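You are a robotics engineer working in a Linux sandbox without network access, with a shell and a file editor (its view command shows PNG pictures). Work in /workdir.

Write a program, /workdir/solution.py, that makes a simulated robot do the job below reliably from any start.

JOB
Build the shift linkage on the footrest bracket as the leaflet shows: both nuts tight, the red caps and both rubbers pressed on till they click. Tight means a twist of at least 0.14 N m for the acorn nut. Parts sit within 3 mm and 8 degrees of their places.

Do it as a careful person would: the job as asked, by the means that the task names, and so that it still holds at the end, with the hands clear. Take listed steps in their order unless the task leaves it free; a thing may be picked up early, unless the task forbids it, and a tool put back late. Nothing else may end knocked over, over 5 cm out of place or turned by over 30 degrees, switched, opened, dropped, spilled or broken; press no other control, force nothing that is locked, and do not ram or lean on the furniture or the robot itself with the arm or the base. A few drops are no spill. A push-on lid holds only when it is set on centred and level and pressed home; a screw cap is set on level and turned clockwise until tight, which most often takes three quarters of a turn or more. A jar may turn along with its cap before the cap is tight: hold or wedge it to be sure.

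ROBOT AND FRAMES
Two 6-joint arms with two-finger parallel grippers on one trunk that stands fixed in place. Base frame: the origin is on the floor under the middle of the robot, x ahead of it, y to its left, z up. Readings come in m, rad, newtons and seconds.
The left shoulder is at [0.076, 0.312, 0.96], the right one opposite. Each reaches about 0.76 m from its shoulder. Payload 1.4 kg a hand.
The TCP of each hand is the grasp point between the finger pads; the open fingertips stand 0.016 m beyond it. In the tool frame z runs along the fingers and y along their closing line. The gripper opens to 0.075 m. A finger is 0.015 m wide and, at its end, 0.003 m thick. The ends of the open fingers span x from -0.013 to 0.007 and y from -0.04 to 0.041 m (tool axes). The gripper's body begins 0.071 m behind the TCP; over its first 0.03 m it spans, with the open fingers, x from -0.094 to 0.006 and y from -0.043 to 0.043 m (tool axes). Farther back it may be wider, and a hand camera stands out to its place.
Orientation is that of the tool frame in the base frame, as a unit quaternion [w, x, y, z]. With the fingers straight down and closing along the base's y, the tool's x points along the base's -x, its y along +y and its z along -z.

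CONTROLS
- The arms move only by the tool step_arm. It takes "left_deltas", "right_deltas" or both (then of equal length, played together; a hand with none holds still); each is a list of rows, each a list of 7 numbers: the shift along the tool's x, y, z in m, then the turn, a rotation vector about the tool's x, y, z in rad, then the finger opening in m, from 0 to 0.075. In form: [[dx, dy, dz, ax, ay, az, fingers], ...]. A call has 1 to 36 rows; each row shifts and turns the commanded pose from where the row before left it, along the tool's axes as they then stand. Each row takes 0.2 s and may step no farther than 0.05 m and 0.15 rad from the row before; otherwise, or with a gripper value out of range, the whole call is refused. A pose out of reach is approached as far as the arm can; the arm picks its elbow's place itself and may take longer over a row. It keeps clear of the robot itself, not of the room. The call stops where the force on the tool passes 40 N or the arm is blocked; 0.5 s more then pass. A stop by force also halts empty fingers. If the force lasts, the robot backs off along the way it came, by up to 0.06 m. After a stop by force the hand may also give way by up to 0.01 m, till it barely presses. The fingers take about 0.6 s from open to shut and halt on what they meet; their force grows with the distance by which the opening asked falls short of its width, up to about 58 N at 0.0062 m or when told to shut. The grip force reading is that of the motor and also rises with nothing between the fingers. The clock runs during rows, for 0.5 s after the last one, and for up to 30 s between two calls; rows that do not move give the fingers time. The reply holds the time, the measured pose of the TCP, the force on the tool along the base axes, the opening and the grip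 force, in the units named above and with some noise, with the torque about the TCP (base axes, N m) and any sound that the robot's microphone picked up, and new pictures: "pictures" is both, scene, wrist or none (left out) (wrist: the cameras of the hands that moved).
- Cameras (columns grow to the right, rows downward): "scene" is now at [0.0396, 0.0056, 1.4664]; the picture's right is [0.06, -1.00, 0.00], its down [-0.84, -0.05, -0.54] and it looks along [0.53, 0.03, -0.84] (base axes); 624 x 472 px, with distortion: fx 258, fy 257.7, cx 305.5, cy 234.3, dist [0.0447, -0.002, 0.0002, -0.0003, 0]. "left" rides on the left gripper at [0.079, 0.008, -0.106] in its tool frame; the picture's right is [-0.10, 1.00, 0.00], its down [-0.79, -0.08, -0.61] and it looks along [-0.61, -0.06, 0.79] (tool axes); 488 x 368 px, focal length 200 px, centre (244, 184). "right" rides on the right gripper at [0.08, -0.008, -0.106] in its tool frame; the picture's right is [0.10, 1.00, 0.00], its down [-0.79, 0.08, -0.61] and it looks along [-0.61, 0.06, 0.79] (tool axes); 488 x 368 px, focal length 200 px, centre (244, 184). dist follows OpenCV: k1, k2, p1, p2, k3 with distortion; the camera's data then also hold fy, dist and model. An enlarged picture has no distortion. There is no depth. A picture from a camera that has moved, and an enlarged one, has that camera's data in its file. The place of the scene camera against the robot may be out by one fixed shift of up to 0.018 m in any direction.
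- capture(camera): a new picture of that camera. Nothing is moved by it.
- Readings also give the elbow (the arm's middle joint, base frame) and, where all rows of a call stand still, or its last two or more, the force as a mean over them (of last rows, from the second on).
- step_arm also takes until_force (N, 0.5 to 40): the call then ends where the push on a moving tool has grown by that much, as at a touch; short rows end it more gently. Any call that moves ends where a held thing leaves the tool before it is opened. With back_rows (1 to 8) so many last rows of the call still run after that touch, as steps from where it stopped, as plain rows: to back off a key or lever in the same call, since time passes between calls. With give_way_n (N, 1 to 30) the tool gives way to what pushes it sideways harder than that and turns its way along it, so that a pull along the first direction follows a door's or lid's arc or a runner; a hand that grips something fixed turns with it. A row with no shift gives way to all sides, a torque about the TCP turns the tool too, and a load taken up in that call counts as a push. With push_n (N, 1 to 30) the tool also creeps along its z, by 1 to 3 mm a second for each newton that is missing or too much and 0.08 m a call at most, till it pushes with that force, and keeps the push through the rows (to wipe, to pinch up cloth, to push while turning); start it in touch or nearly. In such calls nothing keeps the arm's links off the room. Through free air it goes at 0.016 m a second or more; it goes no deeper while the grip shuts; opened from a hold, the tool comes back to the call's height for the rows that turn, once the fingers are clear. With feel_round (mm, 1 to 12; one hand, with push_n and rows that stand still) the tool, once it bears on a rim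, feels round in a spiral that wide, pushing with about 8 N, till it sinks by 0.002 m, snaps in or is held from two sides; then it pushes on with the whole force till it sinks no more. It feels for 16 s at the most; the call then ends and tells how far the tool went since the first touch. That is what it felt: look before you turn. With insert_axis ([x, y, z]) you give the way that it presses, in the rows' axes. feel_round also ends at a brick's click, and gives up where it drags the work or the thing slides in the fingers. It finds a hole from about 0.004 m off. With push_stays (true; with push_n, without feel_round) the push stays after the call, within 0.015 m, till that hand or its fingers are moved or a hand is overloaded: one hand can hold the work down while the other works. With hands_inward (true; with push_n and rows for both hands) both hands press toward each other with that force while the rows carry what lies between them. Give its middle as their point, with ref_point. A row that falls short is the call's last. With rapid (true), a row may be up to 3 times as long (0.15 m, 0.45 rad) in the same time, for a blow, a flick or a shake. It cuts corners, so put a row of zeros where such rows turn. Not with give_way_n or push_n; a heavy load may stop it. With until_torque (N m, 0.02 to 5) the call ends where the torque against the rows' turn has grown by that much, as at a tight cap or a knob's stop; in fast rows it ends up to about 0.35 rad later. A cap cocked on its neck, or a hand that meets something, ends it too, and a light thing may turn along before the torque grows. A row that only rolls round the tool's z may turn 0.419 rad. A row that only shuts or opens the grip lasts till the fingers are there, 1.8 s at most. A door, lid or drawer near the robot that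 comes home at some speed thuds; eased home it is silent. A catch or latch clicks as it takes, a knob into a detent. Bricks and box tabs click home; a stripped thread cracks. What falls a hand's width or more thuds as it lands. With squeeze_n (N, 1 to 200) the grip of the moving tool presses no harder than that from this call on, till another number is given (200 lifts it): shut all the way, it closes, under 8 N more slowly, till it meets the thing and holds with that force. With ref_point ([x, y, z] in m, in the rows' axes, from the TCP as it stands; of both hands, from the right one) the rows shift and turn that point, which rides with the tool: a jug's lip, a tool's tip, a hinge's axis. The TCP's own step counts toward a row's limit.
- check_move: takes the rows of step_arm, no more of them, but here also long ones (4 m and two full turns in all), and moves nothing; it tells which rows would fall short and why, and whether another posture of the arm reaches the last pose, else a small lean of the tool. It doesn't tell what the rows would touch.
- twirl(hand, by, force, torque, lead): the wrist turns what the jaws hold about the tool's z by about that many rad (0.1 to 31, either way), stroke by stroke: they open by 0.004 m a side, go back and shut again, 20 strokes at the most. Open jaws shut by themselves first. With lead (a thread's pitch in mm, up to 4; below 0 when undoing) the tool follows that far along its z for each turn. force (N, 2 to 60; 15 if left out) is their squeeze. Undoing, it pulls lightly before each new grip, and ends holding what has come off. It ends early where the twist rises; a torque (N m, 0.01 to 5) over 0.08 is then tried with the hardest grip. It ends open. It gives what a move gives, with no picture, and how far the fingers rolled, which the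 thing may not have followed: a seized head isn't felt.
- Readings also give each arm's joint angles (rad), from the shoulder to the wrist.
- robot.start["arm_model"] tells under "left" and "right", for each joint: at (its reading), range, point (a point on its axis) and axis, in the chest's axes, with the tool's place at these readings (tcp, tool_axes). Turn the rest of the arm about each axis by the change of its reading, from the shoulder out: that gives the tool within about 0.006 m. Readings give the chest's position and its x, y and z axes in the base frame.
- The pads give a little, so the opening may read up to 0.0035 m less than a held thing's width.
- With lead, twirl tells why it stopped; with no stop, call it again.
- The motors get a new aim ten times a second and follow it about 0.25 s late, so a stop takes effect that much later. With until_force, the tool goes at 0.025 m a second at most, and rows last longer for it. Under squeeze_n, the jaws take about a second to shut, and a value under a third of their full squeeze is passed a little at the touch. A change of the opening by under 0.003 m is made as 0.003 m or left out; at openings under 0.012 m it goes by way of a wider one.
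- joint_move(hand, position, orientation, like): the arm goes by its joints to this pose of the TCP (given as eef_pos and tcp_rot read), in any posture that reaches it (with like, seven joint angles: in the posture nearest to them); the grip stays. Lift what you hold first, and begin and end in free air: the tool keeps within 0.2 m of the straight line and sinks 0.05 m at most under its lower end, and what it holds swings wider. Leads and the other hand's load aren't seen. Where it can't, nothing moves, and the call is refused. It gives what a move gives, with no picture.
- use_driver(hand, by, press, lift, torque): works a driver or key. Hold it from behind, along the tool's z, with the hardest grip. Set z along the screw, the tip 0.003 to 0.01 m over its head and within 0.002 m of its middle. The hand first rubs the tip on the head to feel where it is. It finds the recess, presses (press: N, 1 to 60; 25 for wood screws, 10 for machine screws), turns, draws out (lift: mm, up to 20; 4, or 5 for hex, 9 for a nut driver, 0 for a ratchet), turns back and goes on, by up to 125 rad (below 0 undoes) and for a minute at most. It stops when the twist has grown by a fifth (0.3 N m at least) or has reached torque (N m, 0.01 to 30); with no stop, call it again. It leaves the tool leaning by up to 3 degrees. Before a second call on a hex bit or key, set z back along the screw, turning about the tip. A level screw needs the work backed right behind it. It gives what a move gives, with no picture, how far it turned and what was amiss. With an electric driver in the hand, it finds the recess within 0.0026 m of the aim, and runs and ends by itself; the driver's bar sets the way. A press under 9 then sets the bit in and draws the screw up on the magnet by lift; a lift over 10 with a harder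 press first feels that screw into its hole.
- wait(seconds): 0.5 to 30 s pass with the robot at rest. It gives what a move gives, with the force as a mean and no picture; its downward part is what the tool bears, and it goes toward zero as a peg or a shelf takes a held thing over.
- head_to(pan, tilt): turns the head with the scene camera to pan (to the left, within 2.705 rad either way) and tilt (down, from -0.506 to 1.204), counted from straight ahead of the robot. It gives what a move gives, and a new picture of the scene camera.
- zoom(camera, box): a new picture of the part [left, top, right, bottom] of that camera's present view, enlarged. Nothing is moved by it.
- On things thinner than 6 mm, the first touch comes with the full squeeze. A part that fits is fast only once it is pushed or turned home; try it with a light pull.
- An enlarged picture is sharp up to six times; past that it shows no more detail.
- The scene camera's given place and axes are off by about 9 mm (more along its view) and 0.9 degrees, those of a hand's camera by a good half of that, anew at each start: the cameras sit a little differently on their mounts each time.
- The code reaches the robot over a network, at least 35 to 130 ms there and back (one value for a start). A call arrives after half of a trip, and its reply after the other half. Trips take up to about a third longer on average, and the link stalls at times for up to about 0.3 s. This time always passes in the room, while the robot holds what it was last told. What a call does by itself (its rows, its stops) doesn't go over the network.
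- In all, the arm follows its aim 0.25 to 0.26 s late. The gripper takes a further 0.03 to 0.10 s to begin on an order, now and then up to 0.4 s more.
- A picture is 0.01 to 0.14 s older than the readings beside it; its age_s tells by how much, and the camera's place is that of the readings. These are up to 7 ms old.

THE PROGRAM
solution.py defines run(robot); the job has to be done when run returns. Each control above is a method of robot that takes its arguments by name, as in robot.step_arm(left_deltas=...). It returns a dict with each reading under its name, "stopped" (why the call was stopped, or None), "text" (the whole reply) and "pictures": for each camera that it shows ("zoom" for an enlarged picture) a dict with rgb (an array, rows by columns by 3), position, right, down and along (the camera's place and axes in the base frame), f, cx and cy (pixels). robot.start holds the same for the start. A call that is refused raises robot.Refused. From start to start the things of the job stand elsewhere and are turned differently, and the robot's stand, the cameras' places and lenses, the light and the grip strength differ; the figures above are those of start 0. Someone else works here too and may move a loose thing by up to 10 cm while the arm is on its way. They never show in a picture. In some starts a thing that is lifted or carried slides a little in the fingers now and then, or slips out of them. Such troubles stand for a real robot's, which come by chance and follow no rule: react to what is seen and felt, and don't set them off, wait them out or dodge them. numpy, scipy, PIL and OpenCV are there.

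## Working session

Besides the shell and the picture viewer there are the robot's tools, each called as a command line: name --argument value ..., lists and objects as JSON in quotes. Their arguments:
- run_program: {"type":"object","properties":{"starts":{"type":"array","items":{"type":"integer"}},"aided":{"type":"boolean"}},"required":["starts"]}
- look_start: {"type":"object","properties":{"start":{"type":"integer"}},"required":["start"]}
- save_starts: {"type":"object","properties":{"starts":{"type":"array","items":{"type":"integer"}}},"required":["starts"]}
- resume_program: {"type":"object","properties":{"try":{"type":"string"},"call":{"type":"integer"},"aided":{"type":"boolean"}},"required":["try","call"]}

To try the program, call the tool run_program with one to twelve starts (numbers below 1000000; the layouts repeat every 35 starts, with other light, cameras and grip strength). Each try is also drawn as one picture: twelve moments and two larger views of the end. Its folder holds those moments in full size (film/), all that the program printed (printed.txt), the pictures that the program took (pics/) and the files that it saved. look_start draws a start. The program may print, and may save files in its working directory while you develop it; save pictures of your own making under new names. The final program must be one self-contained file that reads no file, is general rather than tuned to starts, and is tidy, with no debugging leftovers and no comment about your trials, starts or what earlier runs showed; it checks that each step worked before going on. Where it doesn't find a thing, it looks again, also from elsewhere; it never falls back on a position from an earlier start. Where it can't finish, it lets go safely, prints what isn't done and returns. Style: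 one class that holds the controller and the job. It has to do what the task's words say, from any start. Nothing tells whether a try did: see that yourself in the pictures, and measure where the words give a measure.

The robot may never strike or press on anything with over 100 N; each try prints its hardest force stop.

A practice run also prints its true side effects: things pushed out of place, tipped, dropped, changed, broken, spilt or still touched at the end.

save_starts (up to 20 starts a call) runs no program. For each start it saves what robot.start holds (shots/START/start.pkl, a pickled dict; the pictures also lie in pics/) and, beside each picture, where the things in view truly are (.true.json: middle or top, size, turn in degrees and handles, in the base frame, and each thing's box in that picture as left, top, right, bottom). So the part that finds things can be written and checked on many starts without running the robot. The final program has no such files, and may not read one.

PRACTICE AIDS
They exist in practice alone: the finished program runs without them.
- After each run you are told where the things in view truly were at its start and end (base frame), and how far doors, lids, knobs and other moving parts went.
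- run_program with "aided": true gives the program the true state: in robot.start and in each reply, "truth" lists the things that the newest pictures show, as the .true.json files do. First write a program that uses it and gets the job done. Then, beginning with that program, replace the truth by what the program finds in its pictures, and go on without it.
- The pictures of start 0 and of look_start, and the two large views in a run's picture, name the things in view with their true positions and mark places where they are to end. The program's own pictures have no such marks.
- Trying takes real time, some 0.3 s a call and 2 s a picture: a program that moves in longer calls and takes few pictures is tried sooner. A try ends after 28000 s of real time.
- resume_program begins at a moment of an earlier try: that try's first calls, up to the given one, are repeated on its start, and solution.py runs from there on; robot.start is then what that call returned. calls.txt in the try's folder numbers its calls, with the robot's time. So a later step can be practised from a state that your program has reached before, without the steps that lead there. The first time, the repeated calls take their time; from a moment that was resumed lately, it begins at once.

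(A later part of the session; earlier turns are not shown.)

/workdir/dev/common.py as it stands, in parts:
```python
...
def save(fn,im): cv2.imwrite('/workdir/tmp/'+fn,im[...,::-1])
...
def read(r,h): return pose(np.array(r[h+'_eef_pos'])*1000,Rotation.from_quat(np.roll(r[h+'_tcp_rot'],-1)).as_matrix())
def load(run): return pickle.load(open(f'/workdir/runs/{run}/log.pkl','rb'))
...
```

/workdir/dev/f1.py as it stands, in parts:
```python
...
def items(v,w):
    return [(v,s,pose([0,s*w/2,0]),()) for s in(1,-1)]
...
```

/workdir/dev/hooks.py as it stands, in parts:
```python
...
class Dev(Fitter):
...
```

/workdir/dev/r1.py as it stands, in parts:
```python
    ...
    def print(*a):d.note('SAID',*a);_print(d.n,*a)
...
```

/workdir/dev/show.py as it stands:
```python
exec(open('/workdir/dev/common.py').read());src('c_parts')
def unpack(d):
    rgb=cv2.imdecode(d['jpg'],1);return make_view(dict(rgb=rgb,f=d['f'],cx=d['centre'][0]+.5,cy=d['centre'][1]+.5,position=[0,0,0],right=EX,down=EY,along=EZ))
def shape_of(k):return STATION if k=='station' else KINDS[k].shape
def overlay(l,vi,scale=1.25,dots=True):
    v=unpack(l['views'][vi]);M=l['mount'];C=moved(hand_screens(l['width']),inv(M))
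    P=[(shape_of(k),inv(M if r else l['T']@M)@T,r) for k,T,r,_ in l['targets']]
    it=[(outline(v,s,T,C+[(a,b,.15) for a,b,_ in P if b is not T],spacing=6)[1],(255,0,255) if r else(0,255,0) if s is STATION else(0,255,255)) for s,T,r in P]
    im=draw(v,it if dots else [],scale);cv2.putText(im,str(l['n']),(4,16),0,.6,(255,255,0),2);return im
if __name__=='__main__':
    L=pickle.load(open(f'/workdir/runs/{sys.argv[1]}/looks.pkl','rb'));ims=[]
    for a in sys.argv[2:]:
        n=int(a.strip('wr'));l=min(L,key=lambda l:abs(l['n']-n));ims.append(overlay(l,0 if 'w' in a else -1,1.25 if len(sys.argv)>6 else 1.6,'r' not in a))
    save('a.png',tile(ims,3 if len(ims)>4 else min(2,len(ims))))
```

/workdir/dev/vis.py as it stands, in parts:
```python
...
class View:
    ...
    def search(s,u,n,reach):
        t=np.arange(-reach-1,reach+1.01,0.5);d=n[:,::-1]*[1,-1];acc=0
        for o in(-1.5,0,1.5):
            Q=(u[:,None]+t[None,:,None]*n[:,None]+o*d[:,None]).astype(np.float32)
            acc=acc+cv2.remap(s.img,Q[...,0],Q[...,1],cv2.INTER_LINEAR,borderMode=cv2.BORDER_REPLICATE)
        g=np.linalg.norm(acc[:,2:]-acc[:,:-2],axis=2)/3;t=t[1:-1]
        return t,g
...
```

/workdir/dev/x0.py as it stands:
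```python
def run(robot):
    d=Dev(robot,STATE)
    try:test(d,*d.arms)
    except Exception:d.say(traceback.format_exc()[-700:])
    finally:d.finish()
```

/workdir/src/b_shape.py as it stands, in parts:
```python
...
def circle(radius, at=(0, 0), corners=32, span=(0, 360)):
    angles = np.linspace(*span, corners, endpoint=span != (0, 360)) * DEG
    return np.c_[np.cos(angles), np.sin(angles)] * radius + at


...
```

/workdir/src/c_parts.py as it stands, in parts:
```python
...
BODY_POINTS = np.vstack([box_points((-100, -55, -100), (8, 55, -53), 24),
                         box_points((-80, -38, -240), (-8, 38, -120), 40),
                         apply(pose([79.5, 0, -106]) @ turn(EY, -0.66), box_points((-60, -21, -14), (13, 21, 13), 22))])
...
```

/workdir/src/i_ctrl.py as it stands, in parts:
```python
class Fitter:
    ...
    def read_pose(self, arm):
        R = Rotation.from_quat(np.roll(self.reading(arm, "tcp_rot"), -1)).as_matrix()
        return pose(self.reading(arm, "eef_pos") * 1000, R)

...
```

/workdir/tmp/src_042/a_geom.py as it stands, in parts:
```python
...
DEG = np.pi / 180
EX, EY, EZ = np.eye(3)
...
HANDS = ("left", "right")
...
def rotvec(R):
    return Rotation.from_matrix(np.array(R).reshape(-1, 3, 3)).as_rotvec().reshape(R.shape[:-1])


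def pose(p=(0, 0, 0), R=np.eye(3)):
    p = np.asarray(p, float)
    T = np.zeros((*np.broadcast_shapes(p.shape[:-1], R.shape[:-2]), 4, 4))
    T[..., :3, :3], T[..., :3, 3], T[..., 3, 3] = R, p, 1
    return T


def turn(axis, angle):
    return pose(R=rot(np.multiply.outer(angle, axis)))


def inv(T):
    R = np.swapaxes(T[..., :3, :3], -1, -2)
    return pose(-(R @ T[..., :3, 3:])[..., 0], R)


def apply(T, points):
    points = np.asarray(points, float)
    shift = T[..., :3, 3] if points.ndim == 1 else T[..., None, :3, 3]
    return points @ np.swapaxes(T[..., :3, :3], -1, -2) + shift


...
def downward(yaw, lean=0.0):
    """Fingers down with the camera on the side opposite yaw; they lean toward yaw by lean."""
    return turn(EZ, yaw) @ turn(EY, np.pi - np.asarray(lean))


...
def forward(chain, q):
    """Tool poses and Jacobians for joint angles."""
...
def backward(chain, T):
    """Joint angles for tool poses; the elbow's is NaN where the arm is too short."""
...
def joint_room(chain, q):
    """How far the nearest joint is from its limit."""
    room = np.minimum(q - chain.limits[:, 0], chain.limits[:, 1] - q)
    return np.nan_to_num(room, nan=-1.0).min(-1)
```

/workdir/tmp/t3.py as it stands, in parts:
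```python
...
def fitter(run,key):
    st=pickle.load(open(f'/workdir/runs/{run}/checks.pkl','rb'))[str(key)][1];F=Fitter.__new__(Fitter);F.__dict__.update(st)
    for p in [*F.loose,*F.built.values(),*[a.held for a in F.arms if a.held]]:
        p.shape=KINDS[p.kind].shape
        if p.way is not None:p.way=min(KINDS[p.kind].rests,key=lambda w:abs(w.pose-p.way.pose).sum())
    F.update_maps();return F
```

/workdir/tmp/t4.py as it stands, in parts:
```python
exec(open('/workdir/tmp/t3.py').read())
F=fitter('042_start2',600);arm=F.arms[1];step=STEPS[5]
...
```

```bash
cd /workdir; grep -n "out of reach" runs/043_start12/log.txt | head -4 | cut -c1-700; grep -c "out of reach" runs/*/log.txt runs/old*/*/log.txt 2>/dev/null | grep -v ":0"; sed -n 160,168p runs/043_start12/calls.txt | cut -c1-500; cat tmp/t3.py | head -30; cat dev/common.py
```

```text
124: 161 step l 15 cmd [123.2 -115.3 -142.7] at [-146.6 282.1 72.8] F [0.1 1.1 0.4] T [-0.01 -0.01 -0.01] w 33.3/0   left hand out of reach, approached as far as the arm can: row 14 (row 14: the arm would meet the robot's body; short by 0.012 m and 0.052 rad)
126: 164 step l 3 cmd [-0.7 -17.6 -21.5] at [-146.3 283.6 73.0] F [-0.1 1.1 0.0] T [ 0.    0.01 -0.02] w 33.3/0   left hand out of reach, approached as far as the arm can: row 1 (row 1: the arm would meet the robot's body; short by 0.009 m and 0.017 rad)
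127: 165 step l 2 cmd [-0.2 -16.9 3.6] at [-146.4 283.6 73.0] F [0.2 0.7 -0.5] T [-0.01 -0.01  0.  ] w 33.3/0   left hand out of reach, approached as far as the arm can: row 1 (row 1: the arm would meet the robot's body; short by 0.008 m and 0.035 rad)
128: 166 step l 2 cmd [-0.6 -16.9 3.9] at [-146.4 283.6 73.0] F [0.0 0.6 -0.3] T [ 0.02 -0.02  0.01] w 33.3/0   left hand out of reach, approached as far as the arm can: row 1 (row 1: the arm would meet the robot's body; short by 0.009 m and 0.035 rad)
runs/030_start1/log.txt:55
runs/037_start7/log.txt:1
runs/042_start8/log.txt:1
runs/043_start12/log.txt:69
runs/043_start7/log.txt:5
160 214.9 s step_arm
161 220.7 s step_arm
162 220.8 s capture
163 221.7 s zoom
164 222.7 s step_arm
165 223.5 s step_arm
166 224.4 s step_arm
167 225.2 s step_arm
168 226.1 s step_arm
exec(open('/workdir/dev/common.py').read());src('c_parts','e_find','f_arm','g_plan','h_steps','i_ctrl')
def fitter(run,key):
    st=pickle.load(open(f'/workdir/runs/{run}/checks.pkl','rb'))[str(key)][1];F=Fitter.__new__(Fitter);F.__dict__.update(st)
    for p in [*F.loose,*F.built.values(),*[a.held for a in F.arms if a.held]]:
        p.shape=KINDS[p.kind].shape
        if p.way is not None:p.way=min(KINDS[p.kind].rests,key=lambda w:abs(w.pose-p.way.pose).sum())
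    F.update_maps();return F
import sys,pickle,glob,os,time,warnings
import numpy as np
np.set_printoptions(suppress=True,precision=2,linewidth=200)
def src(*names):
    for n in names: exec(compile(open(f'/workdir/src/{n}.py').read(),f'/workdir/src/{n}.py','exec'),globals())
def save(fn,im): cv2.imwrite('/workdir/tmp/'+fn,im[...,::-1])
def tile(ims,cols):
    h=max(i.shape[0] for i in ims);w=max(i.shape[1] for i in ims);rows=-(-len(ims)//cols)
    M=np.zeros((h*rows,w*cols,3),np.uint8)
    for k,i in enumerate(ims):M[k//cols*h:k//cols*h+i.shape[0],k%cols*w:k%cols*w+i.shape[1]]=i
    return M
def draw(v,items,scale=1.5):
    im=cv2.resize(v.rgb,None,fx=scale,fy=scale,interpolation=cv2.INTER_CUBIC)
    for u,col in items:
        for p in u: cv2.circle(im,tuple(np.round(((p+.5)*scale-.5)*16).astype(int)),11,col,-1,cv2.LINE_AA,4)
    return im
def read(r,h): return pose(np.array(r[h+'_eef_pos'])*1000,Rotation.from_quat(np.roll(r[h+'_tcp_rot'],-1)).as_matrix())
def load(run): return pickle.load(open(f'/workdir/runs/{run}/log.pkl','rb'))
src('a_geom','b_shape','d_vision')
def plot(*ys,title='',size=(700,150)):
    im=np.full((size[1],size[0],3),255,np.uint8);lo=min(np.nanmin(y) for y in ys);hi=max(np.nanmax(y) for y in ys)+1e-9
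    Y=lambda y:size[1]-8-(y-lo)/(hi-lo)*(size[1]-16)
    if lo<0<hi:cv2.line(im,(0,int(Y(0))),(size[0],int(Y(0))),(200,200,200))
    for y,c in zip(ys,[(0,0,220),(230,0,0),(0,150,0),(0,0,0),(200,120,0),(160,0,160)]):
        P=np.c_[np.linspace(45,size[0]-4,len(y)),Y(np.nan_to_num(np.array(y,float)))].round().astype(np.int32);cv2.polylines(im,[P],False,c,1,cv2.LINE_AA)
        for p in P:cv2.circle(im,tuple(p),1,c,-1)
    for t,o in((f'{hi:.2f}',(0,12)),(f'{lo:.2f}',(0,size[1]-4)),(title,(0,size[1]//2))):cv2.putText(im,t,o,0,.4,(0,0,0),1,cv2.LINE_AA)
    im[-1]=0;return im

def station_of(r):
    for t in r['truth']:
        if t['name']=='washer rest':return np.array(t['centre'])*1000-[-75,255,7]
        if t['name']=='shift rod':return np.array(t['centre'])*1000-[120,-10,20]
```

```bash
cd /workdir; cat > tmp/t6.py <<'E'
exec(open('/workdir/tmp/t3.py').read())
import re
for run in ('043_start12','043_start7','042_start8','037_start7','030_start1'):
    L=[l for l in open(f'/workdir/runs/{run}/log.txt') if 'out of reach' in l]
    for l in L[:3]: print(run,l[:60],l[l.index('left hand' if 'left hand' in l else 'right hand'):][50:].strip())
F=fitter('043_start12',163);a=F.arms[0]
print('q',a.q,'limits',a.chain.limits,'pose',F.read_pose(a),'elbow',F.readings['left_elbow'],sep='\n')
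print(a.chain.points, a.chain.axes, a.chain.at, a.chain.wrist)
F=fitter('043_start12',196);a=F.arms[0];print(a.q,F.read_pose(a),F.readings['left_elbow'])
F=fitter('043_start12',212);a=F.arms[0];print(a.q,F.read_pose(a),F.readings['left_elbow'])
E
OMP_NUM_THREADS=1 python3 tmp/t6.py; ls runs/043_start12/film; python3 -c "
import pickle;d=pickle.load(open('/workdir/shots/0/start.pkl','rb'));print(d.keys());print(d['arm_model'].keys());print(d['text'][:3000])"
```

```text
043_start12  161 step l 15 cmd [123.2 -115.3 -142.7] at [-146.6 282.1 72 rm can: row 14 (row 14: the arm would meet the robot's body; short by 0.012 m and 0.052 rad)
043_start12  164 step l 3 cmd [-0.7 -17.6 -21.5] at [-146.3 283.6 73.0]  rm can: row 1 (row 1: the arm would meet the robot's body; short by 0.009 m and 0.017 rad)
043_start12  165 step l 2 cmd [-0.2 -16.9 3.6] at [-146.4 283.6 73.0] F  rm can: row 1 (row 1: the arm would meet the robot's body; short by 0.008 m and 0.035 rad)
043_start7  124 step r 24 cmd [-9.4 106.2 -9.3] at [-102.7 -288.2 57.0] arm can: row 20 (row 20: the arm would meet the robot's body; short by 0.006 m and 0.105 rad)
043_start7  126 step r 8 cmd [-7.5 30.9 26.0] at [-103.5 -288.3 56.5] F arm can: row 1 (row 1: the arm would meet the robot's body; short by 0.004 m and 0.0 rad)
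043_start7  127 step r 20 cmd [-44.3 -252.4 268.8] at [-103.5 -288.3 56 arm can: row 1 (row 1: the arm would meet the robot's body; short by 0.013 m and 0.0 rad)
042_start8 1343 step r 36 cmd [249.0 -388.5 -202.5] at [21.3 124.4 184. arm can: row 9 (row 9: the arm is stretched; short by 0.015 m and 0.0 rad)
037_start7   93 step r 22 cmd [43.7 418.9 -71.5] at [-95.5 -218.4 97.5] arm can: row 21 (row 21: the arm would meet the robot's body; short by 0.014 m and 0.035 rad)
030_start1  504 step l 8 cmd [0.0 0.0 0.0] at [-5.2 40.0 71.1] F [1.3 - rm can: row 3 (row 3: joint 6 at its end (1 is at the shoulder); short by 0.001 m and 0.297 rad)
030_start1  506 step l 2 cmd [0.0 0.0 0.0] at [-5.5 39.7 70.7] F [0.6 - rm can: row 2 (row 2: joint 6 at its end (1 is at the shoulder); short by 0.001 m and 0.175 rad)
030_start1  508 step l 8 cmd [0.0 0.0 0.0] at [-6.1 38.6 69.3] F [0.1 0 rm can: row 2 (row 2: joint 6 at its end (1 is at the shoulder); short by 0.001 m and 0.297 rad)
q
[-0.53 -0.05  2.66 -0.07  1.32 -0.4 ]
limits
[[-2.58  3.02]
 [-1.54  2.06]
 [ 0.03  3.05]
 [-1.54  1.54]
 [ 0.03  3.11]
 [-2.06  2.06]]
pose
[[ -0.8   -0.06   0.6  318.7 ]
 [ -0.03   1.     0.06 420.7 ]
 [ -0.6    0.03  -0.8  821.4 ]
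 [  0.     0.     0.     1.  ]]
elbow
[0.0669, 0.304, 1.2241]
[[  60.   300.   919.2]
 [  75.6  287.5  960.1]
 [  98.6  268.9 1222.4]
 [ 292.9  112.9 1261.4]
 [ 324.    87.9 1187.5]
 [ 293.4  112.6 1152.1]] [[ 0.    0.   -1.  ]
 [ 0.63  0.78  0.  ]
 [ 0.63  0.78  0.  ]
 [ 0.63  0.78  0.  ]
 [ 0.78 -0.63  0.  ]
 [-0.    0.    1.  ]] [0.68 0.11 1.54 1.48 1.57 0.68] [ 293.23  112.65 1187.31]
[-0.51 -0.2   2.75 -0.04  1.25 -0.38] [[ -0.76  -0.02   0.65 306.9 ]
 [ -0.03   1.    -0.   395.7 ]
 [ -0.65  -0.02  -0.76 835.3 ]
 [  0.     0.     0.     1.  ]] [0.0308, 0.2841, 1.2191]
[-0.51 -0.2   2.75 -0.04  1.25 -0.38] [[ -0.76  -0.02   0.65 307.1 ]
 [ -0.03   1.    -0.   395.6 ]
 [ -0.65  -0.02  -0.76 835.4 ]
 [  0.     0.     0.     1.  ]] [0.0308, 0.2841, 1.2191]
00_0s.png
01_10s.png
02_44s.png
03_74s.png
04_104s.png
05_133s.png
06_177s.png
07_222s.png
08_276s.png
09_342s.png
10_436s.png
11_508s.png
dict_keys(['stopped', 'text', 'time_s', 'left_eef_pos', 'left_tcp_rot', 'left_ft_force', 'left_torque', 'left_width', 'left_grip_force', 'left_joint angles', 'left_elbow', 'right_eef_pos', 'right_tcp_rot', 'right_ft_force', 'right_torque', 'right_width', 'right_grip_force', 'right_joint angles', 'right_elbow', 'chest position', 'chest axes', 'head pan, tilt', 'pictures', 'arm_model'])
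dict_keys(['left', 'right'])
time_s: 0.0
left_eef_pos: [0.2563, 0.4718, 0.9935]
left_tcp_rot: [0.003, -0.003, 1.0, 0.006]
left_ft_force: [-0.6, -0.2, 0.0]
left_torque: [-0.02, -0.03, 0.01]
left_width: 0.0751
left_grip_force: 0.0
left_joint angles: [-0.618, 0.079, 0.0, 1.689, 1.361, 1.576, -0.613]
left_elbow: [0.0929, 0.323, 1.223]
right_eef_pos: [0.2687, -0.4536, 1.0141]
right_tcp_rot: [0.002, 0.002, 1.0, -0.01]
right_ft_force: [0.4, 0.0, -0.1]
right_torque: [-0.01, 0.01, 0.02]
right_width: 0.0751
right_grip_force: 0.0
right_joint angles: [-0.539, 0.086, 0.0, 1.6, 1.443, 1.585, -0.536]
right_elbow: [0.097, -0.322, 1.2231]
chest position: [0.0001, 0.0002, 0.9601]
chest axes: [[1.0, -0.0002, 0.0], [0.0002, 1.0, 0.0], [0.0, 0.0, 1.0]]
head pan, tilt: [0.065, 1.005]
```

```bash
cd /workdir; OMP_NUM_THREADS=1 python3 dev/show.py 043_start12 112 115 115w 115r; cp tmp/a.png tmp/b.png; OMP_NUM_THREADS=1 python3 dev/show.py 043_start7 232w 232; grep -i -E "nut|moved|someone" runs/043_start7/printed.txt | head
```

```text
236 nut the nut is not where it was seen
271 dropped nut [-85.0 -200.0 54.3] 80
280 bus[-132.0 208.0 12.0]t50 lev[88.0 248.0 24.0]t0 was[-63.0 255.0 15.0]t0 arm[-40.0 -203.0 13.0]t90 rod[147.0 -9.0 8.0]t35 nut[-64.0 172.0 9.0]t0 nut[-96.0 -206.0 9.0]t90 cap[-37.0 253.0 7.0]t180 cap[-96.0 -318.0 7.0]t90 toe[13.0 -182.0 10.0]t90 peg[109.0 -285.0 16.0]t90
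```

View /workdir/tmp/b.png

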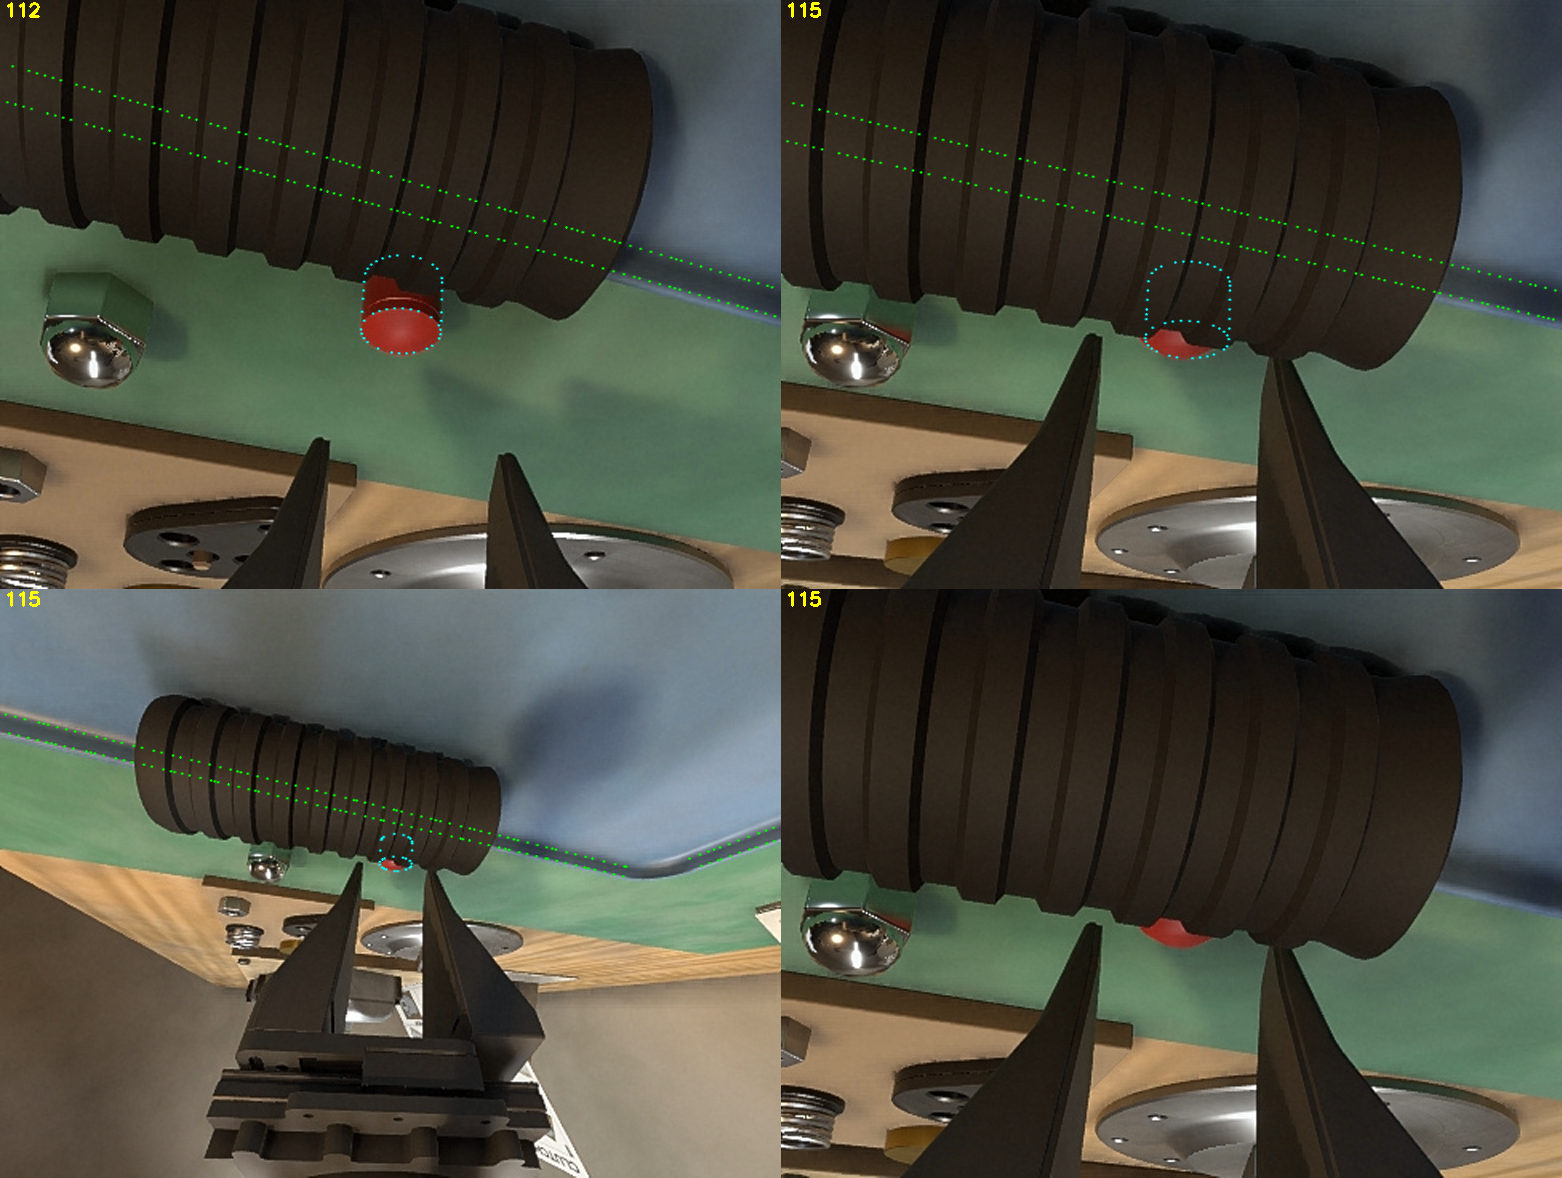

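View /workdir/tmp/a.png

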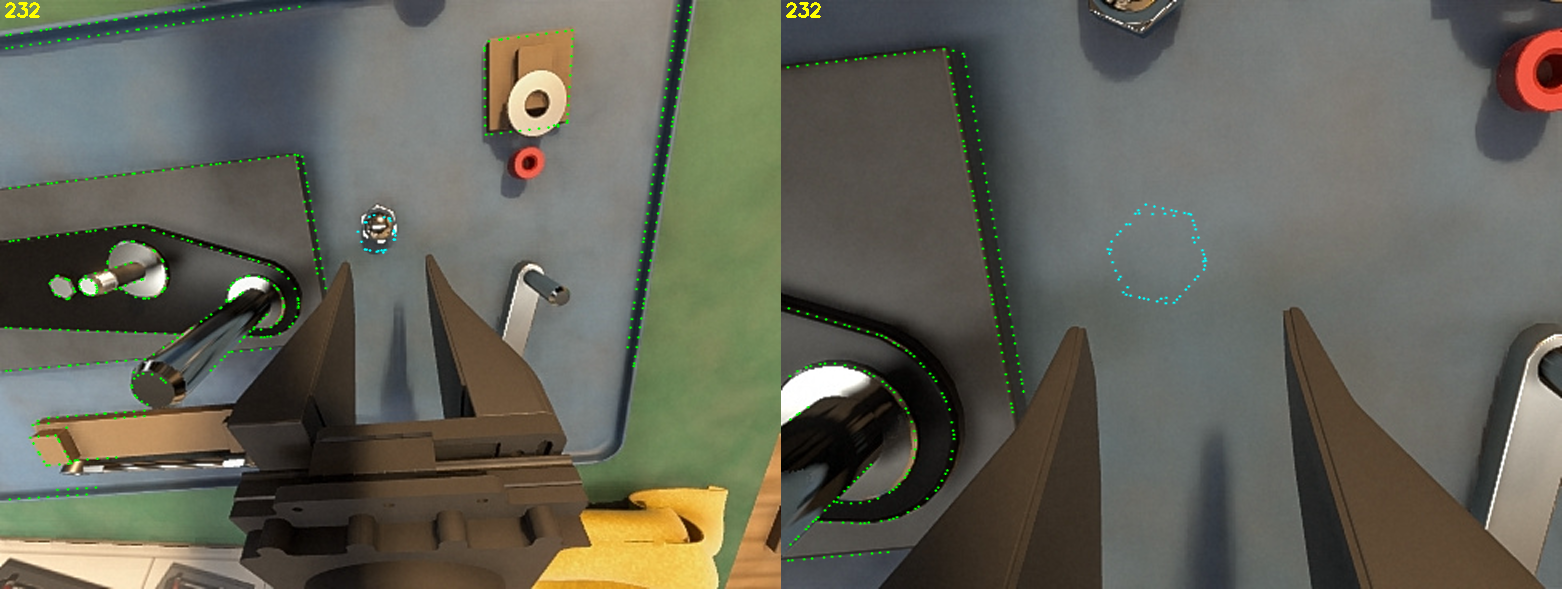

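```bash
cd /workdir; cat dev/build.py dev/r1.py dev/sub.py; cat > dev/probe.py <<'E'
def run(robot):
    d=Dev(robot,None);rng=np.random.default_rng(1);out=[];t0=time.time()
    for arm in d.arms:
        T0=d.read_pose(arm);n=0
        while n<450:
            T=pose([rng.uniform(200,430),arm.side*rng.uniform(-60,560),rng.uniform(750,980)])@downward(rng.uniform(-np.pi,np.pi),rng.uniform(-35,90)*DEG)@turn(EX,rng.normal()*.25)
            q=backward(arm.chain,T)
            if not joint_room(arm.chain,q)>.03 or q[2]<1.9 and rng.random()<.8:continue
            P=forward(arm.chain,np.linspace(arm.q,q,5))[0];st=inv(P[:-1])@P[1:]
            rows=np.c_[st[:,:3,3]/1000,rotvec(st[:,:3,:3]),np.full(4,.04)]
            r=robot.check_move(**{arm.hand+'_deltas':rows.tolist()});n+=1
            out.append((arm.hand,q,T,r['text']))
    pickle.dump((out,[a.chain.__dict__ for a in d.arms]),open('probe.pkl','wb'));print(time.time()-t0)
E
python3 dev/build.py probe
```

```text
import sys,glob,pickle,base64,zlib
s=''.join(open(f).read() for f in sorted(glob.glob('/workdir/src/*.py')))
if len(sys.argv)>1:
    s+='\n\n'+open('/workdir/dev/hooks.py').read()+open('/workdir/dev/truth.py').read()
    st=None
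    if len(sys.argv)>3:
        n,b=pickle.load(open(glob.glob(f'/workdir/runs/{sys.argv[2]}*/checks.pkl')[0],'rb'))[sys.argv[3]];b=b if isinstance(b,bytes) else pickle.dumps(b);st=base64.b64encode(zlib.compress(b)).decode();print('call',n)
    s+=f'STATE={st!r}\n'+open(f'/workdir/dev/{sys.argv[1]}.py').read()
    if 'def run(' not in open(f'/workdir/dev/{sys.argv[1]}.py').read():s+=open('/workdir/dev/x0.py').read()
open('/workdir/solution.py','w').write(s)
_print=print
def run(robot):
    global print
    d=Dev(robot,STATE);t0=time.time()
    def print(*a):d.note('SAID',*a);_print(d.n,*a)
    try:d.work()
    except Exception:print(traceback.format_exc()[-600:])
    finally:d.checkpoint('end');d.finish();_print(f'{time.time()-t0:.0f}s real {time.process_time():.0f}s cpu')
def sub(f,a,b):
    f=f if '/' in f else [x for x in __import__('glob').glob('/workdir/src/'+f+'*')][0]
    s=open(f).read();assert s.count(a)==1,(f,a,s.count(a));open(f,'w').write(s.replace(a,b))
```

run_program --starts '[12]'

```text
start 12: the program ran to its end; ended at 120 s after 900 calls; force stops 0; side effects: none; picture: runs/044_start12/film.png
truly, at the start (base frame, m): pivot bushing middle [0.325, 0.397, 0.748], turned -38.0 degrees; shift lever middle [0.505, 0.411, 0.768], turned 125.0 degrees; thrust washer middle [0.39, 0.385, 0.759], turned -90.0 degrees; shift arm middle [0.497, -0.069, 0.76], turned 58.0 degrees; shift rod middle [0.585, 0.12, 0.764], turned -90.0 degrees; acorn nut middle [0.45, 0.32, 0.753], turned -90.0 degrees; acorn nut middle [0.457, -0.257, 0.749], turned -7.0 degrees; rod retaining cap middle [0.653, 0.346, 0.747], turned -125.0 degrees; rod retaining cap middle [0.512, -0.227, 0.747], turned 107.0 degrees; small toe rubber middle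 [0.616, -0.079, 0.755], turned 141.0 degrees; large foot peg rubber middle [0.479, -0.179, 0.76], turned 95.0 degrees; lock spring middle [0.437, -0.41, 0.756], turned -90.0 degrees; adjuster nut middle [0.436, -0.33, 0.752], turned -90.0 degrees; release parts board middle [0.473, -0.4, 0.75], turned -90.0 degrees; outer release ramp middle [0.493, -0.455, 0.752], turned -90.0 degrees; inner release ramp middle [0.497, -0.356, 0.752], turned 65.0 degrees
truly, at the end (base frame, m): pivot bushing middle [0.325, 0.397, 0.748], turned -38.0 degrees; shift lever middle [0.505, 0.411, 0.768], turned 125.0 degrees; thrust washer middle [0.39, 0.385, 0.759], turned -90.0 degrees; shift arm middle [0.497, -0.069, 0.76], turned 58.0 degrees; shift rod middle [0.585, 0.12, 0.764], turned -90.0 degrees; acorn nut middle [0.45, 0.32, 0.753], turned -90.0 degrees; acorn nut middle [0.457, -0.257, 0.749], turned -7.0 degrees; rod retaining cap middle [0.653, 0.346, 0.747], turned -125.0 degrees; rod retaining cap middle [0.512, -0.227, 0.747], turned 107.0 degrees; small toe rubber middle [0.616, -0.079, 0.755], turned 141.0 degrees; large foot peg rubber middle [0.479, -0.179, 0.76], turned 95.0 degrees; lock spring middle [0.437, -0.41, 0.756], turned -90.0 degrees; adjuster nut middle [0.436, -0.33, 0.752], turned -90.0 degrees; release parts board middle [0.473, -0.4, 0.75], turned -90.0 degrees; outer release ramp middle [0.493, -0.455, 0.752], turned -90.0 degrees; inner release ramp middle [0.497, -0.356, 0.752], turned 65.0 degrees
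118.89100384712219
```

```bash
cd /workdir; cat > tmp/t7.py <<'E'
exec(open('/workdir/dev/common.py').read())
out,ch=pickle.load(open('/workdir/runs/044_start12/probe.pkl','rb'))
import re,collections
C=collections.Counter(re.sub(r'[\d.]+','#',o[3])[:260] for o in out)
for k,v in C.most_common(8):print(v,k)
ch={h:Record(**c) for h,c in zip(HANDS,ch)}
X=[];Y=[]
for h,q,T,t in out:
    bad=bool(re.search(r'4\b',t.split('(')[0])) and 'body' in t
    X.append((h,q,T));Y.append(bad)
Y=np.array(Y);print(Y.mean())
Q=np.array([x[1] for x in X]);TT=np.array([x[2] for x in X]);side=np.array([1 if x[0]=='left' else -1 for x in X])
for e in np.arange(1.2,3.1,.15):
    m=(Q[:,2]>e)&(Q[:,2]<e+.15);print(round(e,2),m.sum(),Y[m].sum())
pickle.dump((X,Y,ch),open('/workdir/tmp/pr.pkl','wb'))
E
OMP_NUM_THREADS=1 python3 tmp/t7.py
```

```text
801 every row is in reach
13 right hand would fall short: row # (row #: the arm would meet the robot's body; short by # m and # rad; no clear posture reaches the last pose from here; it does with the tool turned by [-#, #, -#] rad about the base axes)
10 left hand would fall short: row # (row #: the arm would meet the robot's body; short by # m and # rad; no clear posture reaches the last pose from here; it does with the tool turned by [-#, #, -#] rad about the base axes)
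10 right hand would fall short: row # (row #: the arm would meet the robot's body; short by # m and # rad; no clear posture reaches the last pose from here; it does with the tool turned by [-#, #, #] rad about the base axes)
8 left hand would fall short: row # (row #: the arm would meet the robot's body; short by # m and # rad; no clear posture reaches the last pose from here; it does with the tool turned by [-#, #, #] rad about the base axes)
8 right hand would fall short: row # (row #: the arm would meet the robot's body; short by # m and # rad; no clear posture reaches the last pose from here)
6 left hand would fall short: row # (row #: the arm would meet the robot's body; short by # m and # rad; no clear posture reaches the last pose from here)
6 right hand would fall short: row # (row #: the arm would meet the robot's body; short by # m and # rad; no clear posture reaches the last pose from here; it does with the tool turned by [#, #, #] rad about the base axes)
0.09444444444444444
1.2 6 0
1.35 16 0
1.5 19 0
1.65 21 0
1.8 55 2
1.95 146 4
2.1 154 4
2.25 143 9
2.4 116 7
2.55 96 19
2.7 77 22
2.85 37 17
3.0 5 1
```

```bash
cd /workdir; cat > tmp/t8.py <<'E'
exec(open('/workdir/dev/common.py').read())
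X,Y,ch=pickle.load(open('/workdir/tmp/pr.pkl','rb'))
Q=np.array([x[1] for x in X]);TT=np.array([x[2] for x in X]);side=np.array([1 if x[0]=='left' else -1 for x in X])
W=np.array([apply(x[2]@inv(ch[x[0]].tool),ch[x[0]].wrist) for x in X]);print(apply(inv(ch['left'].tool),ch['left'].wrist))
W[:,1]*=side;P=TT[:,:3,3].copy();P[:,1]*=side;Z=TT[:,:3,2].copy();Z[:,1]*=side;Xx=TT[:,:3,0].copy();Xx[:,1]*=side
im=np.full((700,1400,3),255,np.uint8)
for w,y in zip(W,Y):
    c=(255,0,0) if y else (0,150,0)
    cv2.circle(im,(int(650-w[1]),int(600-w[0])),4 if y else 2,c,-1)
    r=np.hypot(w[0]-60,w[1]-300);cv2.circle(im,(int(750+1.3*r),int(600-(w[2]-750)*1.3)),4 if y else 2,c,-1)
cv2.circle(im,(350,540),6,(0,0,0),2);save('a.png',im)
for i in np.flatnonzero(Y)[:45]:print(X[i][0][0],Q[i].round(1),'W',W[i].round(),'P',P[i].round(),'x',Xx[i].round(1))
E
OMP_NUM_THREADS=1 python3 tmp/t8.py
```

```text
[ -44.04   -0.01 -166.3 ]
l [ 0.6  0.2  2.2  1.   0.8 -2. ] W [268. 154. 997.] P [201. 103. 847.] x [ 0.6  0.4 -0.7]
l [ 0.3 -0.6  3.   0.3  1.7 -1.2] W [161. 265. 964.] P [222. 312. 810.] x [-0.1  1.  -0. ]
l [ 0.9  0.2  2.8  0.   1.7 -1.7] W [169. 163. 912.] P [236. 179. 755.] x [0.9 0.5 0.1]
l [ 1.2  0.4  2.5 -0.4  1.7 -0.2] W [165.  39. 924.] P [211. -18. 768.] x [-0.1  0.8 -0.6]
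l [ 0.9 -0.   2.8  0.1  2.2  1.2] W [163. 164. 941.] P [224. 184. 782.] x [-0.8 -0.3 -0.6]
l [ 1.2  0.2  2.6  0.1  2.2 -1.2] W [157.  82. 946.] P [285. 124. 839.] x [0.4 0.8 0.4]
l [-1.5  0.   2.8  0.1  0.5 -1.3] W [ 77. 477. 939.] P [207. 477. 826.] x [-0.4 -0.1 -0.9]
l [ 0.   0.   2.9 -0.5  1.5 -0.2] W [231. 296. 931.] P [290. 299. 769.] x [-0.8  0.2 -0.6]
l [ 1.1  0.3  2.7 -0.   2.2  1.6] W [148. 105. 915.] P [225.  98. 761.] x [-0.7 -0.5 -0.6]
l [ 1.   0.4  2.7  0.1  2.1 -0.9] W [163. 138. 886.] P [240. 230. 762.] x [0.3 0.8 0.5]
l [0.7 0.4 2.8 0.2 2.7 1.9] W [170. 207. 884.] P [243. 313. 770.] x [-0.2 -0.4 -0.9]
l [ 0.2 -0.7  2.7  0.6  1.5 -0.2] W [ 185.  271. 1051.] P [230. 265. 885.] x [-0.8  0.4 -0.5]
l [1.1 0.5 2.2 0.4 2.1 0.5] W [198.  40. 908.] P [227. 112. 754.] x [-0.8  0.6 -0.2]
l [ 0.7 -0.1  2.8  0.2  1.8  0.9] W [202. 190. 958.] P [217. 185. 786.] x [-0.9 -0.3 -0.3]
l [ 1.1  0.4  2.   0.4  1.2 -0.8] W [ 220.  -17. 1002.] P [208. -54. 834.] x [ 0.3  0.8 -0.5]
l [ 0.  -0.9  2.5  0.8  1.6  0.1] W [ 163.  298. 1111.] P [236. 304. 956.] x [-0.8 -0.1 -0.6]
l [ 0.1 -0.1  2.8 -0.1  1.4  0. ] W [242. 275. 957.] P [275. 250. 790.] x [-0.9  0.1 -0.5]
l [-0.2 -1.4  2.8  0.8  1.1 -0.2] W [ 115.  309. 1053.] P [220. 265. 924.] x [-0.5  0.1 -0.8]
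l [ 1.2  0.3  2.   0.5  1.5 -0.6] W [ 184.  -19. 1026.] P [205. -34. 856.] x [ 0.2  0.9 -0.3]
l [0.9 0.3 2.4 0.3 2.3 1.3] W [215.  91. 944.] P [280. 130. 790.] x [-0.7 -0.3 -0.7]
l [0.2 0.  2.8 0.1 1.8 0.7] W [239. 266. 941.] P [250. 270. 769.] x [-0.8 -0.4 -0.3]
l [ 1.3  0.3  2.5  0.4  1.9 -1.7] W [136.  67. 941.] P [230.  89. 798.] x [0.9 0.2 0.3]
l [ 0.8 -0.2  2.7  0.5  2.5  1.4] W [187. 170. 990.] P [269. 230. 851.] x [-0.5 -0.4 -0.8]
l [-0.2 -0.2  2.8  0.4  1.1  1.7] W [207. 330. 965.] P [245. 216. 841.] x [ 0.2 -0.8  0.5]
l [-0.6 -0.   2.8 -0.2  1.2 -0.3] W [226. 409. 958.] P [298. 389. 803.] x [-0.8 -0.2 -0.6]
l [ 1.4  0.4  2.7 -0.3  2.4  1. ] W [108.  74. 900.] P [216.  61. 766.] x [-0.6  0.1 -0.8]
l [ 0.1 -0.   2.8  0.5  1.4 -1.9] W [219. 278. 948.] P [214. 296. 777.] x [ 0.4  0.9 -0.2]
l [ 1.   0.   2.8 -0.4  1.5 -0.2] W [170. 124. 949.] P [202.  57. 794.] x [-0.2  0.7 -0.6]
l [-1.   0.2  2.8 -0.   0.8 -1.1] W [166. 455. 915.] P [243. 418. 766.] x [-0.7  0.1 -0.7]
l [-1.   0.3  2.3  0.9  1.5  1.8] W [194. 514. 970.] P [220. 454. 810.] x [ 0.9 -0.3  0. ]
l [-0.3 -0.4  2.9  0.4  0.7 -0.9] W [184. 344. 969.] P [223. 246. 833.] x [-0.6  0.3 -0.7]
l [ 1.1 -0.1  2.7  0.7  2.  -2. ] W [137. 148. 968.] P [226. 194. 828.] x [ 1.  -0.   0.3]
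l [-0.8  0.5  2.9 -0.2  1.   1.7] W [157. 403. 866.] P [250. 315. 751.] x [ 0.7 -0.4  0.5]
l [ 1.   0.5  2.3  0.5  2.  -0.2] W [207.  58. 908.] P [234. 155. 769.] x [-0.4  0.9  0.2]
l [ 0.8  0.3  2.4  0.9  1.9 -0.8] W [218. 139. 943.] P [208. 262. 823.] x [0.1 0.9 0.5]
l [1.1 0.  2.6 0.4 2.1 1.7] W [158. 114. 968.] P [213. 120. 805.] x [-0.7 -0.5 -0.5]
l [ 0.6  0.4  2.6 -0.1  0.6 -1.2] W [258. 173. 898.] P [209.  71. 769.] x [ 0.1  0.6 -0.8]
l [ 0.3 -0.6  2.6  0.8  1.5  0.3] W [ 195.  258. 1052.] P [203. 229. 883.] x [-1.  -0.  -0.3]
l [ 1.2  0.4  2.2  1.   2.1 -1.4] W [149.  43. 953.] P [242. 139. 844.] x [0.8 0.2 0.5]
l [ 1.1  0.1  2.6  0.5  2.  -1.1] W [164. 119. 955.] P [239. 189. 817.] x [0.5 0.8 0.4]
r [ 1.  -1.3  3.   0.5  2.2  0.4] W [ 100.  232. 1023.] P [220. 186. 909.] x [-0.4  0.1 -0.9]
r [ 1.5  0.3  2.5  0.4  2.1 -2. ] W [ 86.  76. 931.] P [210.  74. 812.] x [ 0.8 -0.4  0.5]
r [1.2 0.5 2.4 0.5 2.4 1.5] W [143.  59. 896.] P [216. 127. 756.] x [-0.7  0.  -0.7]
r [ 0.6 -1.1  3.   0.7  2.3  0.5] W [ 126.  258. 1005.] P [209. 317. 867.] x [-0.7  0.  -0.7]
r [ 1.1  0.4  2.4 -0.1  1.4 -1.4] W [207.  38. 934.] P [260. -11. 778.] x [ 0.8  0.6 -0.2]
```

View /workdir/tmp/a.png

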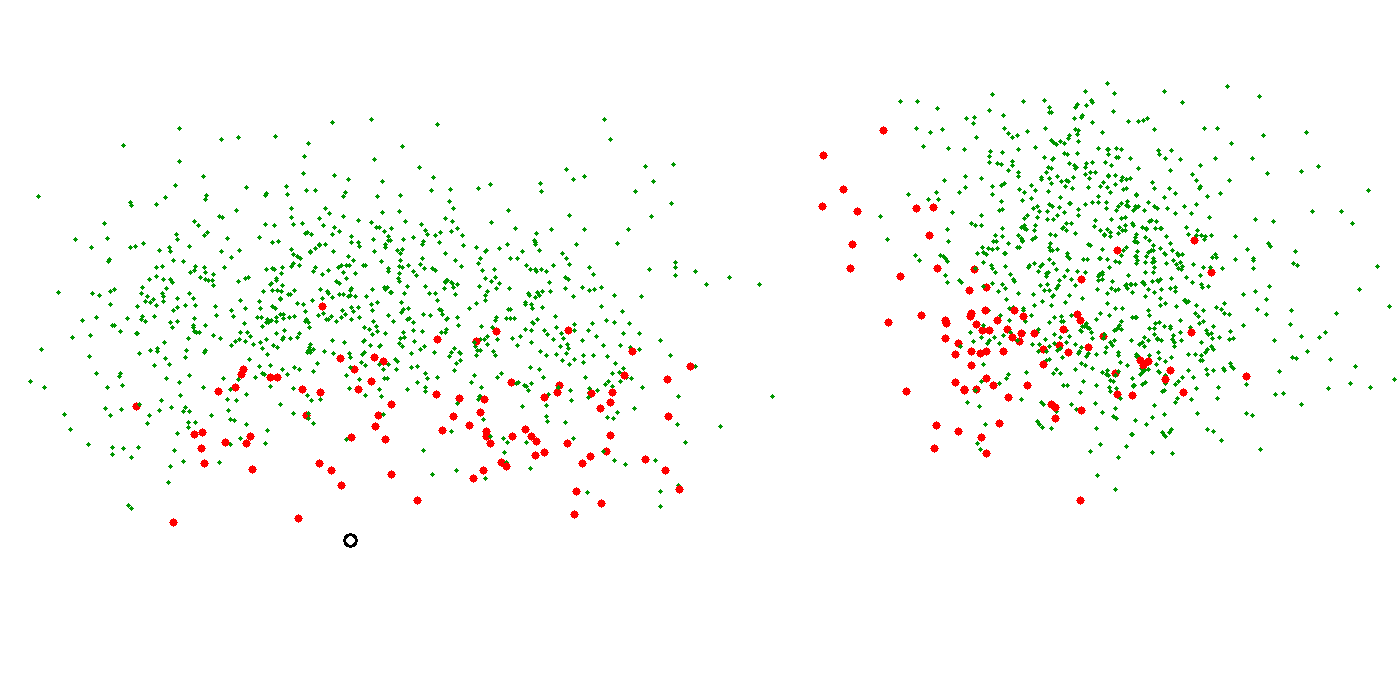

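```bash
cd /workdir; cat >> tmp/t8.py <<'E'
src('c_parts');print('----')
extra=[]
for run,k in(('043_start12',163),('043_start12',196)):
    st=pickle.load(open(f'/workdir/runs/{run}/checks.pkl','rb'))[str(k)][1];extra.append(read(st['readings'],'left'))
T=np.vstack([TT,extra]);Y2=np.r_[Y,1,1].astype(bool);s2=np.r_[side,1,1];E=np.r_[Q[:,2],2.66,2.75]
def test(name,f):
    lo=np.sort(f[Y2])[::-1];print(name,'worst bad',lo[:6].round(),'extra',f[-2:].round(),'good below',[(f[~Y2]<l).sum() for l in lo[:6]],'of',(~Y2).sum())
for nm,pts in dict(body=BODY_POINTS,cam=np.array([[100,0,-150.]]),camw=np.array([[110,0,-150.],[-44,0,-200]]),camw2=np.array([[120,0,-150.],[-70,0,-166]])).items():
    P=apply(T,pts);P[...,1]*=s2[:,None]
    test(nm+' x',P[...,0].min(1))
    for x0 in (30,60):
        test(nm+f' caps{x0}',np.hypot(P[...,0]-x0,np.maximum(P[...,1]-300,0)).min(1)+x0)
        test(nm+f' capz{x0}',np.linalg.norm([P[...,0]-x0,np.maximum(P[...,1]-300,0),np.maximum(880-P[...,2],0)],axis=0).min(1)+x0)
E
OMP_NUM_THREADS=1 python3 tmp/t8.py | sed -n '/----/,$p' | sed 's/np.int64//g'
```

```text
----
body x worst bad [174. 164. 163. 160. 160. 157.] extra [174. 157.] good below [(277), (230), (225), (214), (214), (203)] of 815
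body caps30 worst bad [203. 199. 196. 184. 182. 181.] extra [199. 171.] good below [(333), (318), (308), (244), (237), (237)] of 815
body capz30 worst bad [203. 199. 197. 187. 186. 182.] extra [199. 171.] good below [(332), (314), (309), (268), (256), (236)] of 815
body caps60 worst bad [221. 202. 199. 198. 194. 192.] extra [202. 174.] good below [(404), (318), (310), (306), (291), (283)] of 815
body capz60 worst bad [221. 202. 200. 200. 199. 193.] extra [202. 174.] good below [(403), (314), (308), (308), (305), (287)] of 815
cam x worst bad [341. 334. 332. 328. 325. 316.] extra [149. 134.] good below [(692), (674), (671), (661), (655), (624)] of 815
cam caps30 worst bad [369. 344. 341. 340. 332. 325.] extra [192. 169.] good below [(706), (658), (645), (644), (623), (607)] of 815
cam capz30 worst bad [369. 344. 341. 340. 332. 325.] extra [192. 169.] good below [(697), (649), (636), (635), (614), (598)] of 815
cam caps60 worst bad [373. 347. 341. 340. 332. 325.] extra [201. 179.] good below [(706), (659), (643), (643), (617), (602)] of 815
cam capz60 worst bad [373. 347. 341. 340. 332. 325.] extra [201. 179.] good below [(697), (648), (633), (633), (606), (587)] of 815
camw x worst bad [287. 273. 269. 262. 254. 231.] extra [141. 126.] good below [(617), (571), (554), (532), (504), (401)] of 815
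camw caps30 worst bad [308. 287. 273. 269. 265. 262.] extra [186. 163.] good below [(620), (545), (485), (469), (457), (444)] of 815
camw capz30 worst bad [308. 287. 273. 269. 265. 262.] extra [186. 163.] good below [(616), (540), (482), (467), (454), (441)] of 815
camw caps60 worst bad [321. 287. 273. 272. 269. 263.] extra [196. 174.] good below [(650), (532), (476), (473), (461), (433)] of 815
camw capz60 worst bad [321. 287. 273. 272. 269. 263.] extra [196. 174.] good below [(642), (526), (474), (471), (458), (429)] of 815
camw2 x worst bad [257. 255. 254. 233. 227. 223.] extra [133. 118.] good below [(527), (521), (518), (422), (400), (382)] of 815
camw2 caps30 worst bad [292. 263. 257. 255. 254. 242.] extra [180. 158.] good below [(570), (462), (435), (426), (422), (365)] of 815
camw2 capz30 worst bad [292. 263. 257. 255. 254. 242.] extra [180. 158.] good below [(564), (456), (427), (415), (410), (356)] of 815
camw2 caps60 worst bad [307. 269. 257. 255. 254. 251.] extra [191. 169.] good below [(610), (478), (424), (413), (411), (397)] of 815
camw2 capz60 worst bad [307. 269. 257. 255. 254. 254.] extra [191. 169.] good below [(601), (472), (413), (399), (398), (396)] of 815
```

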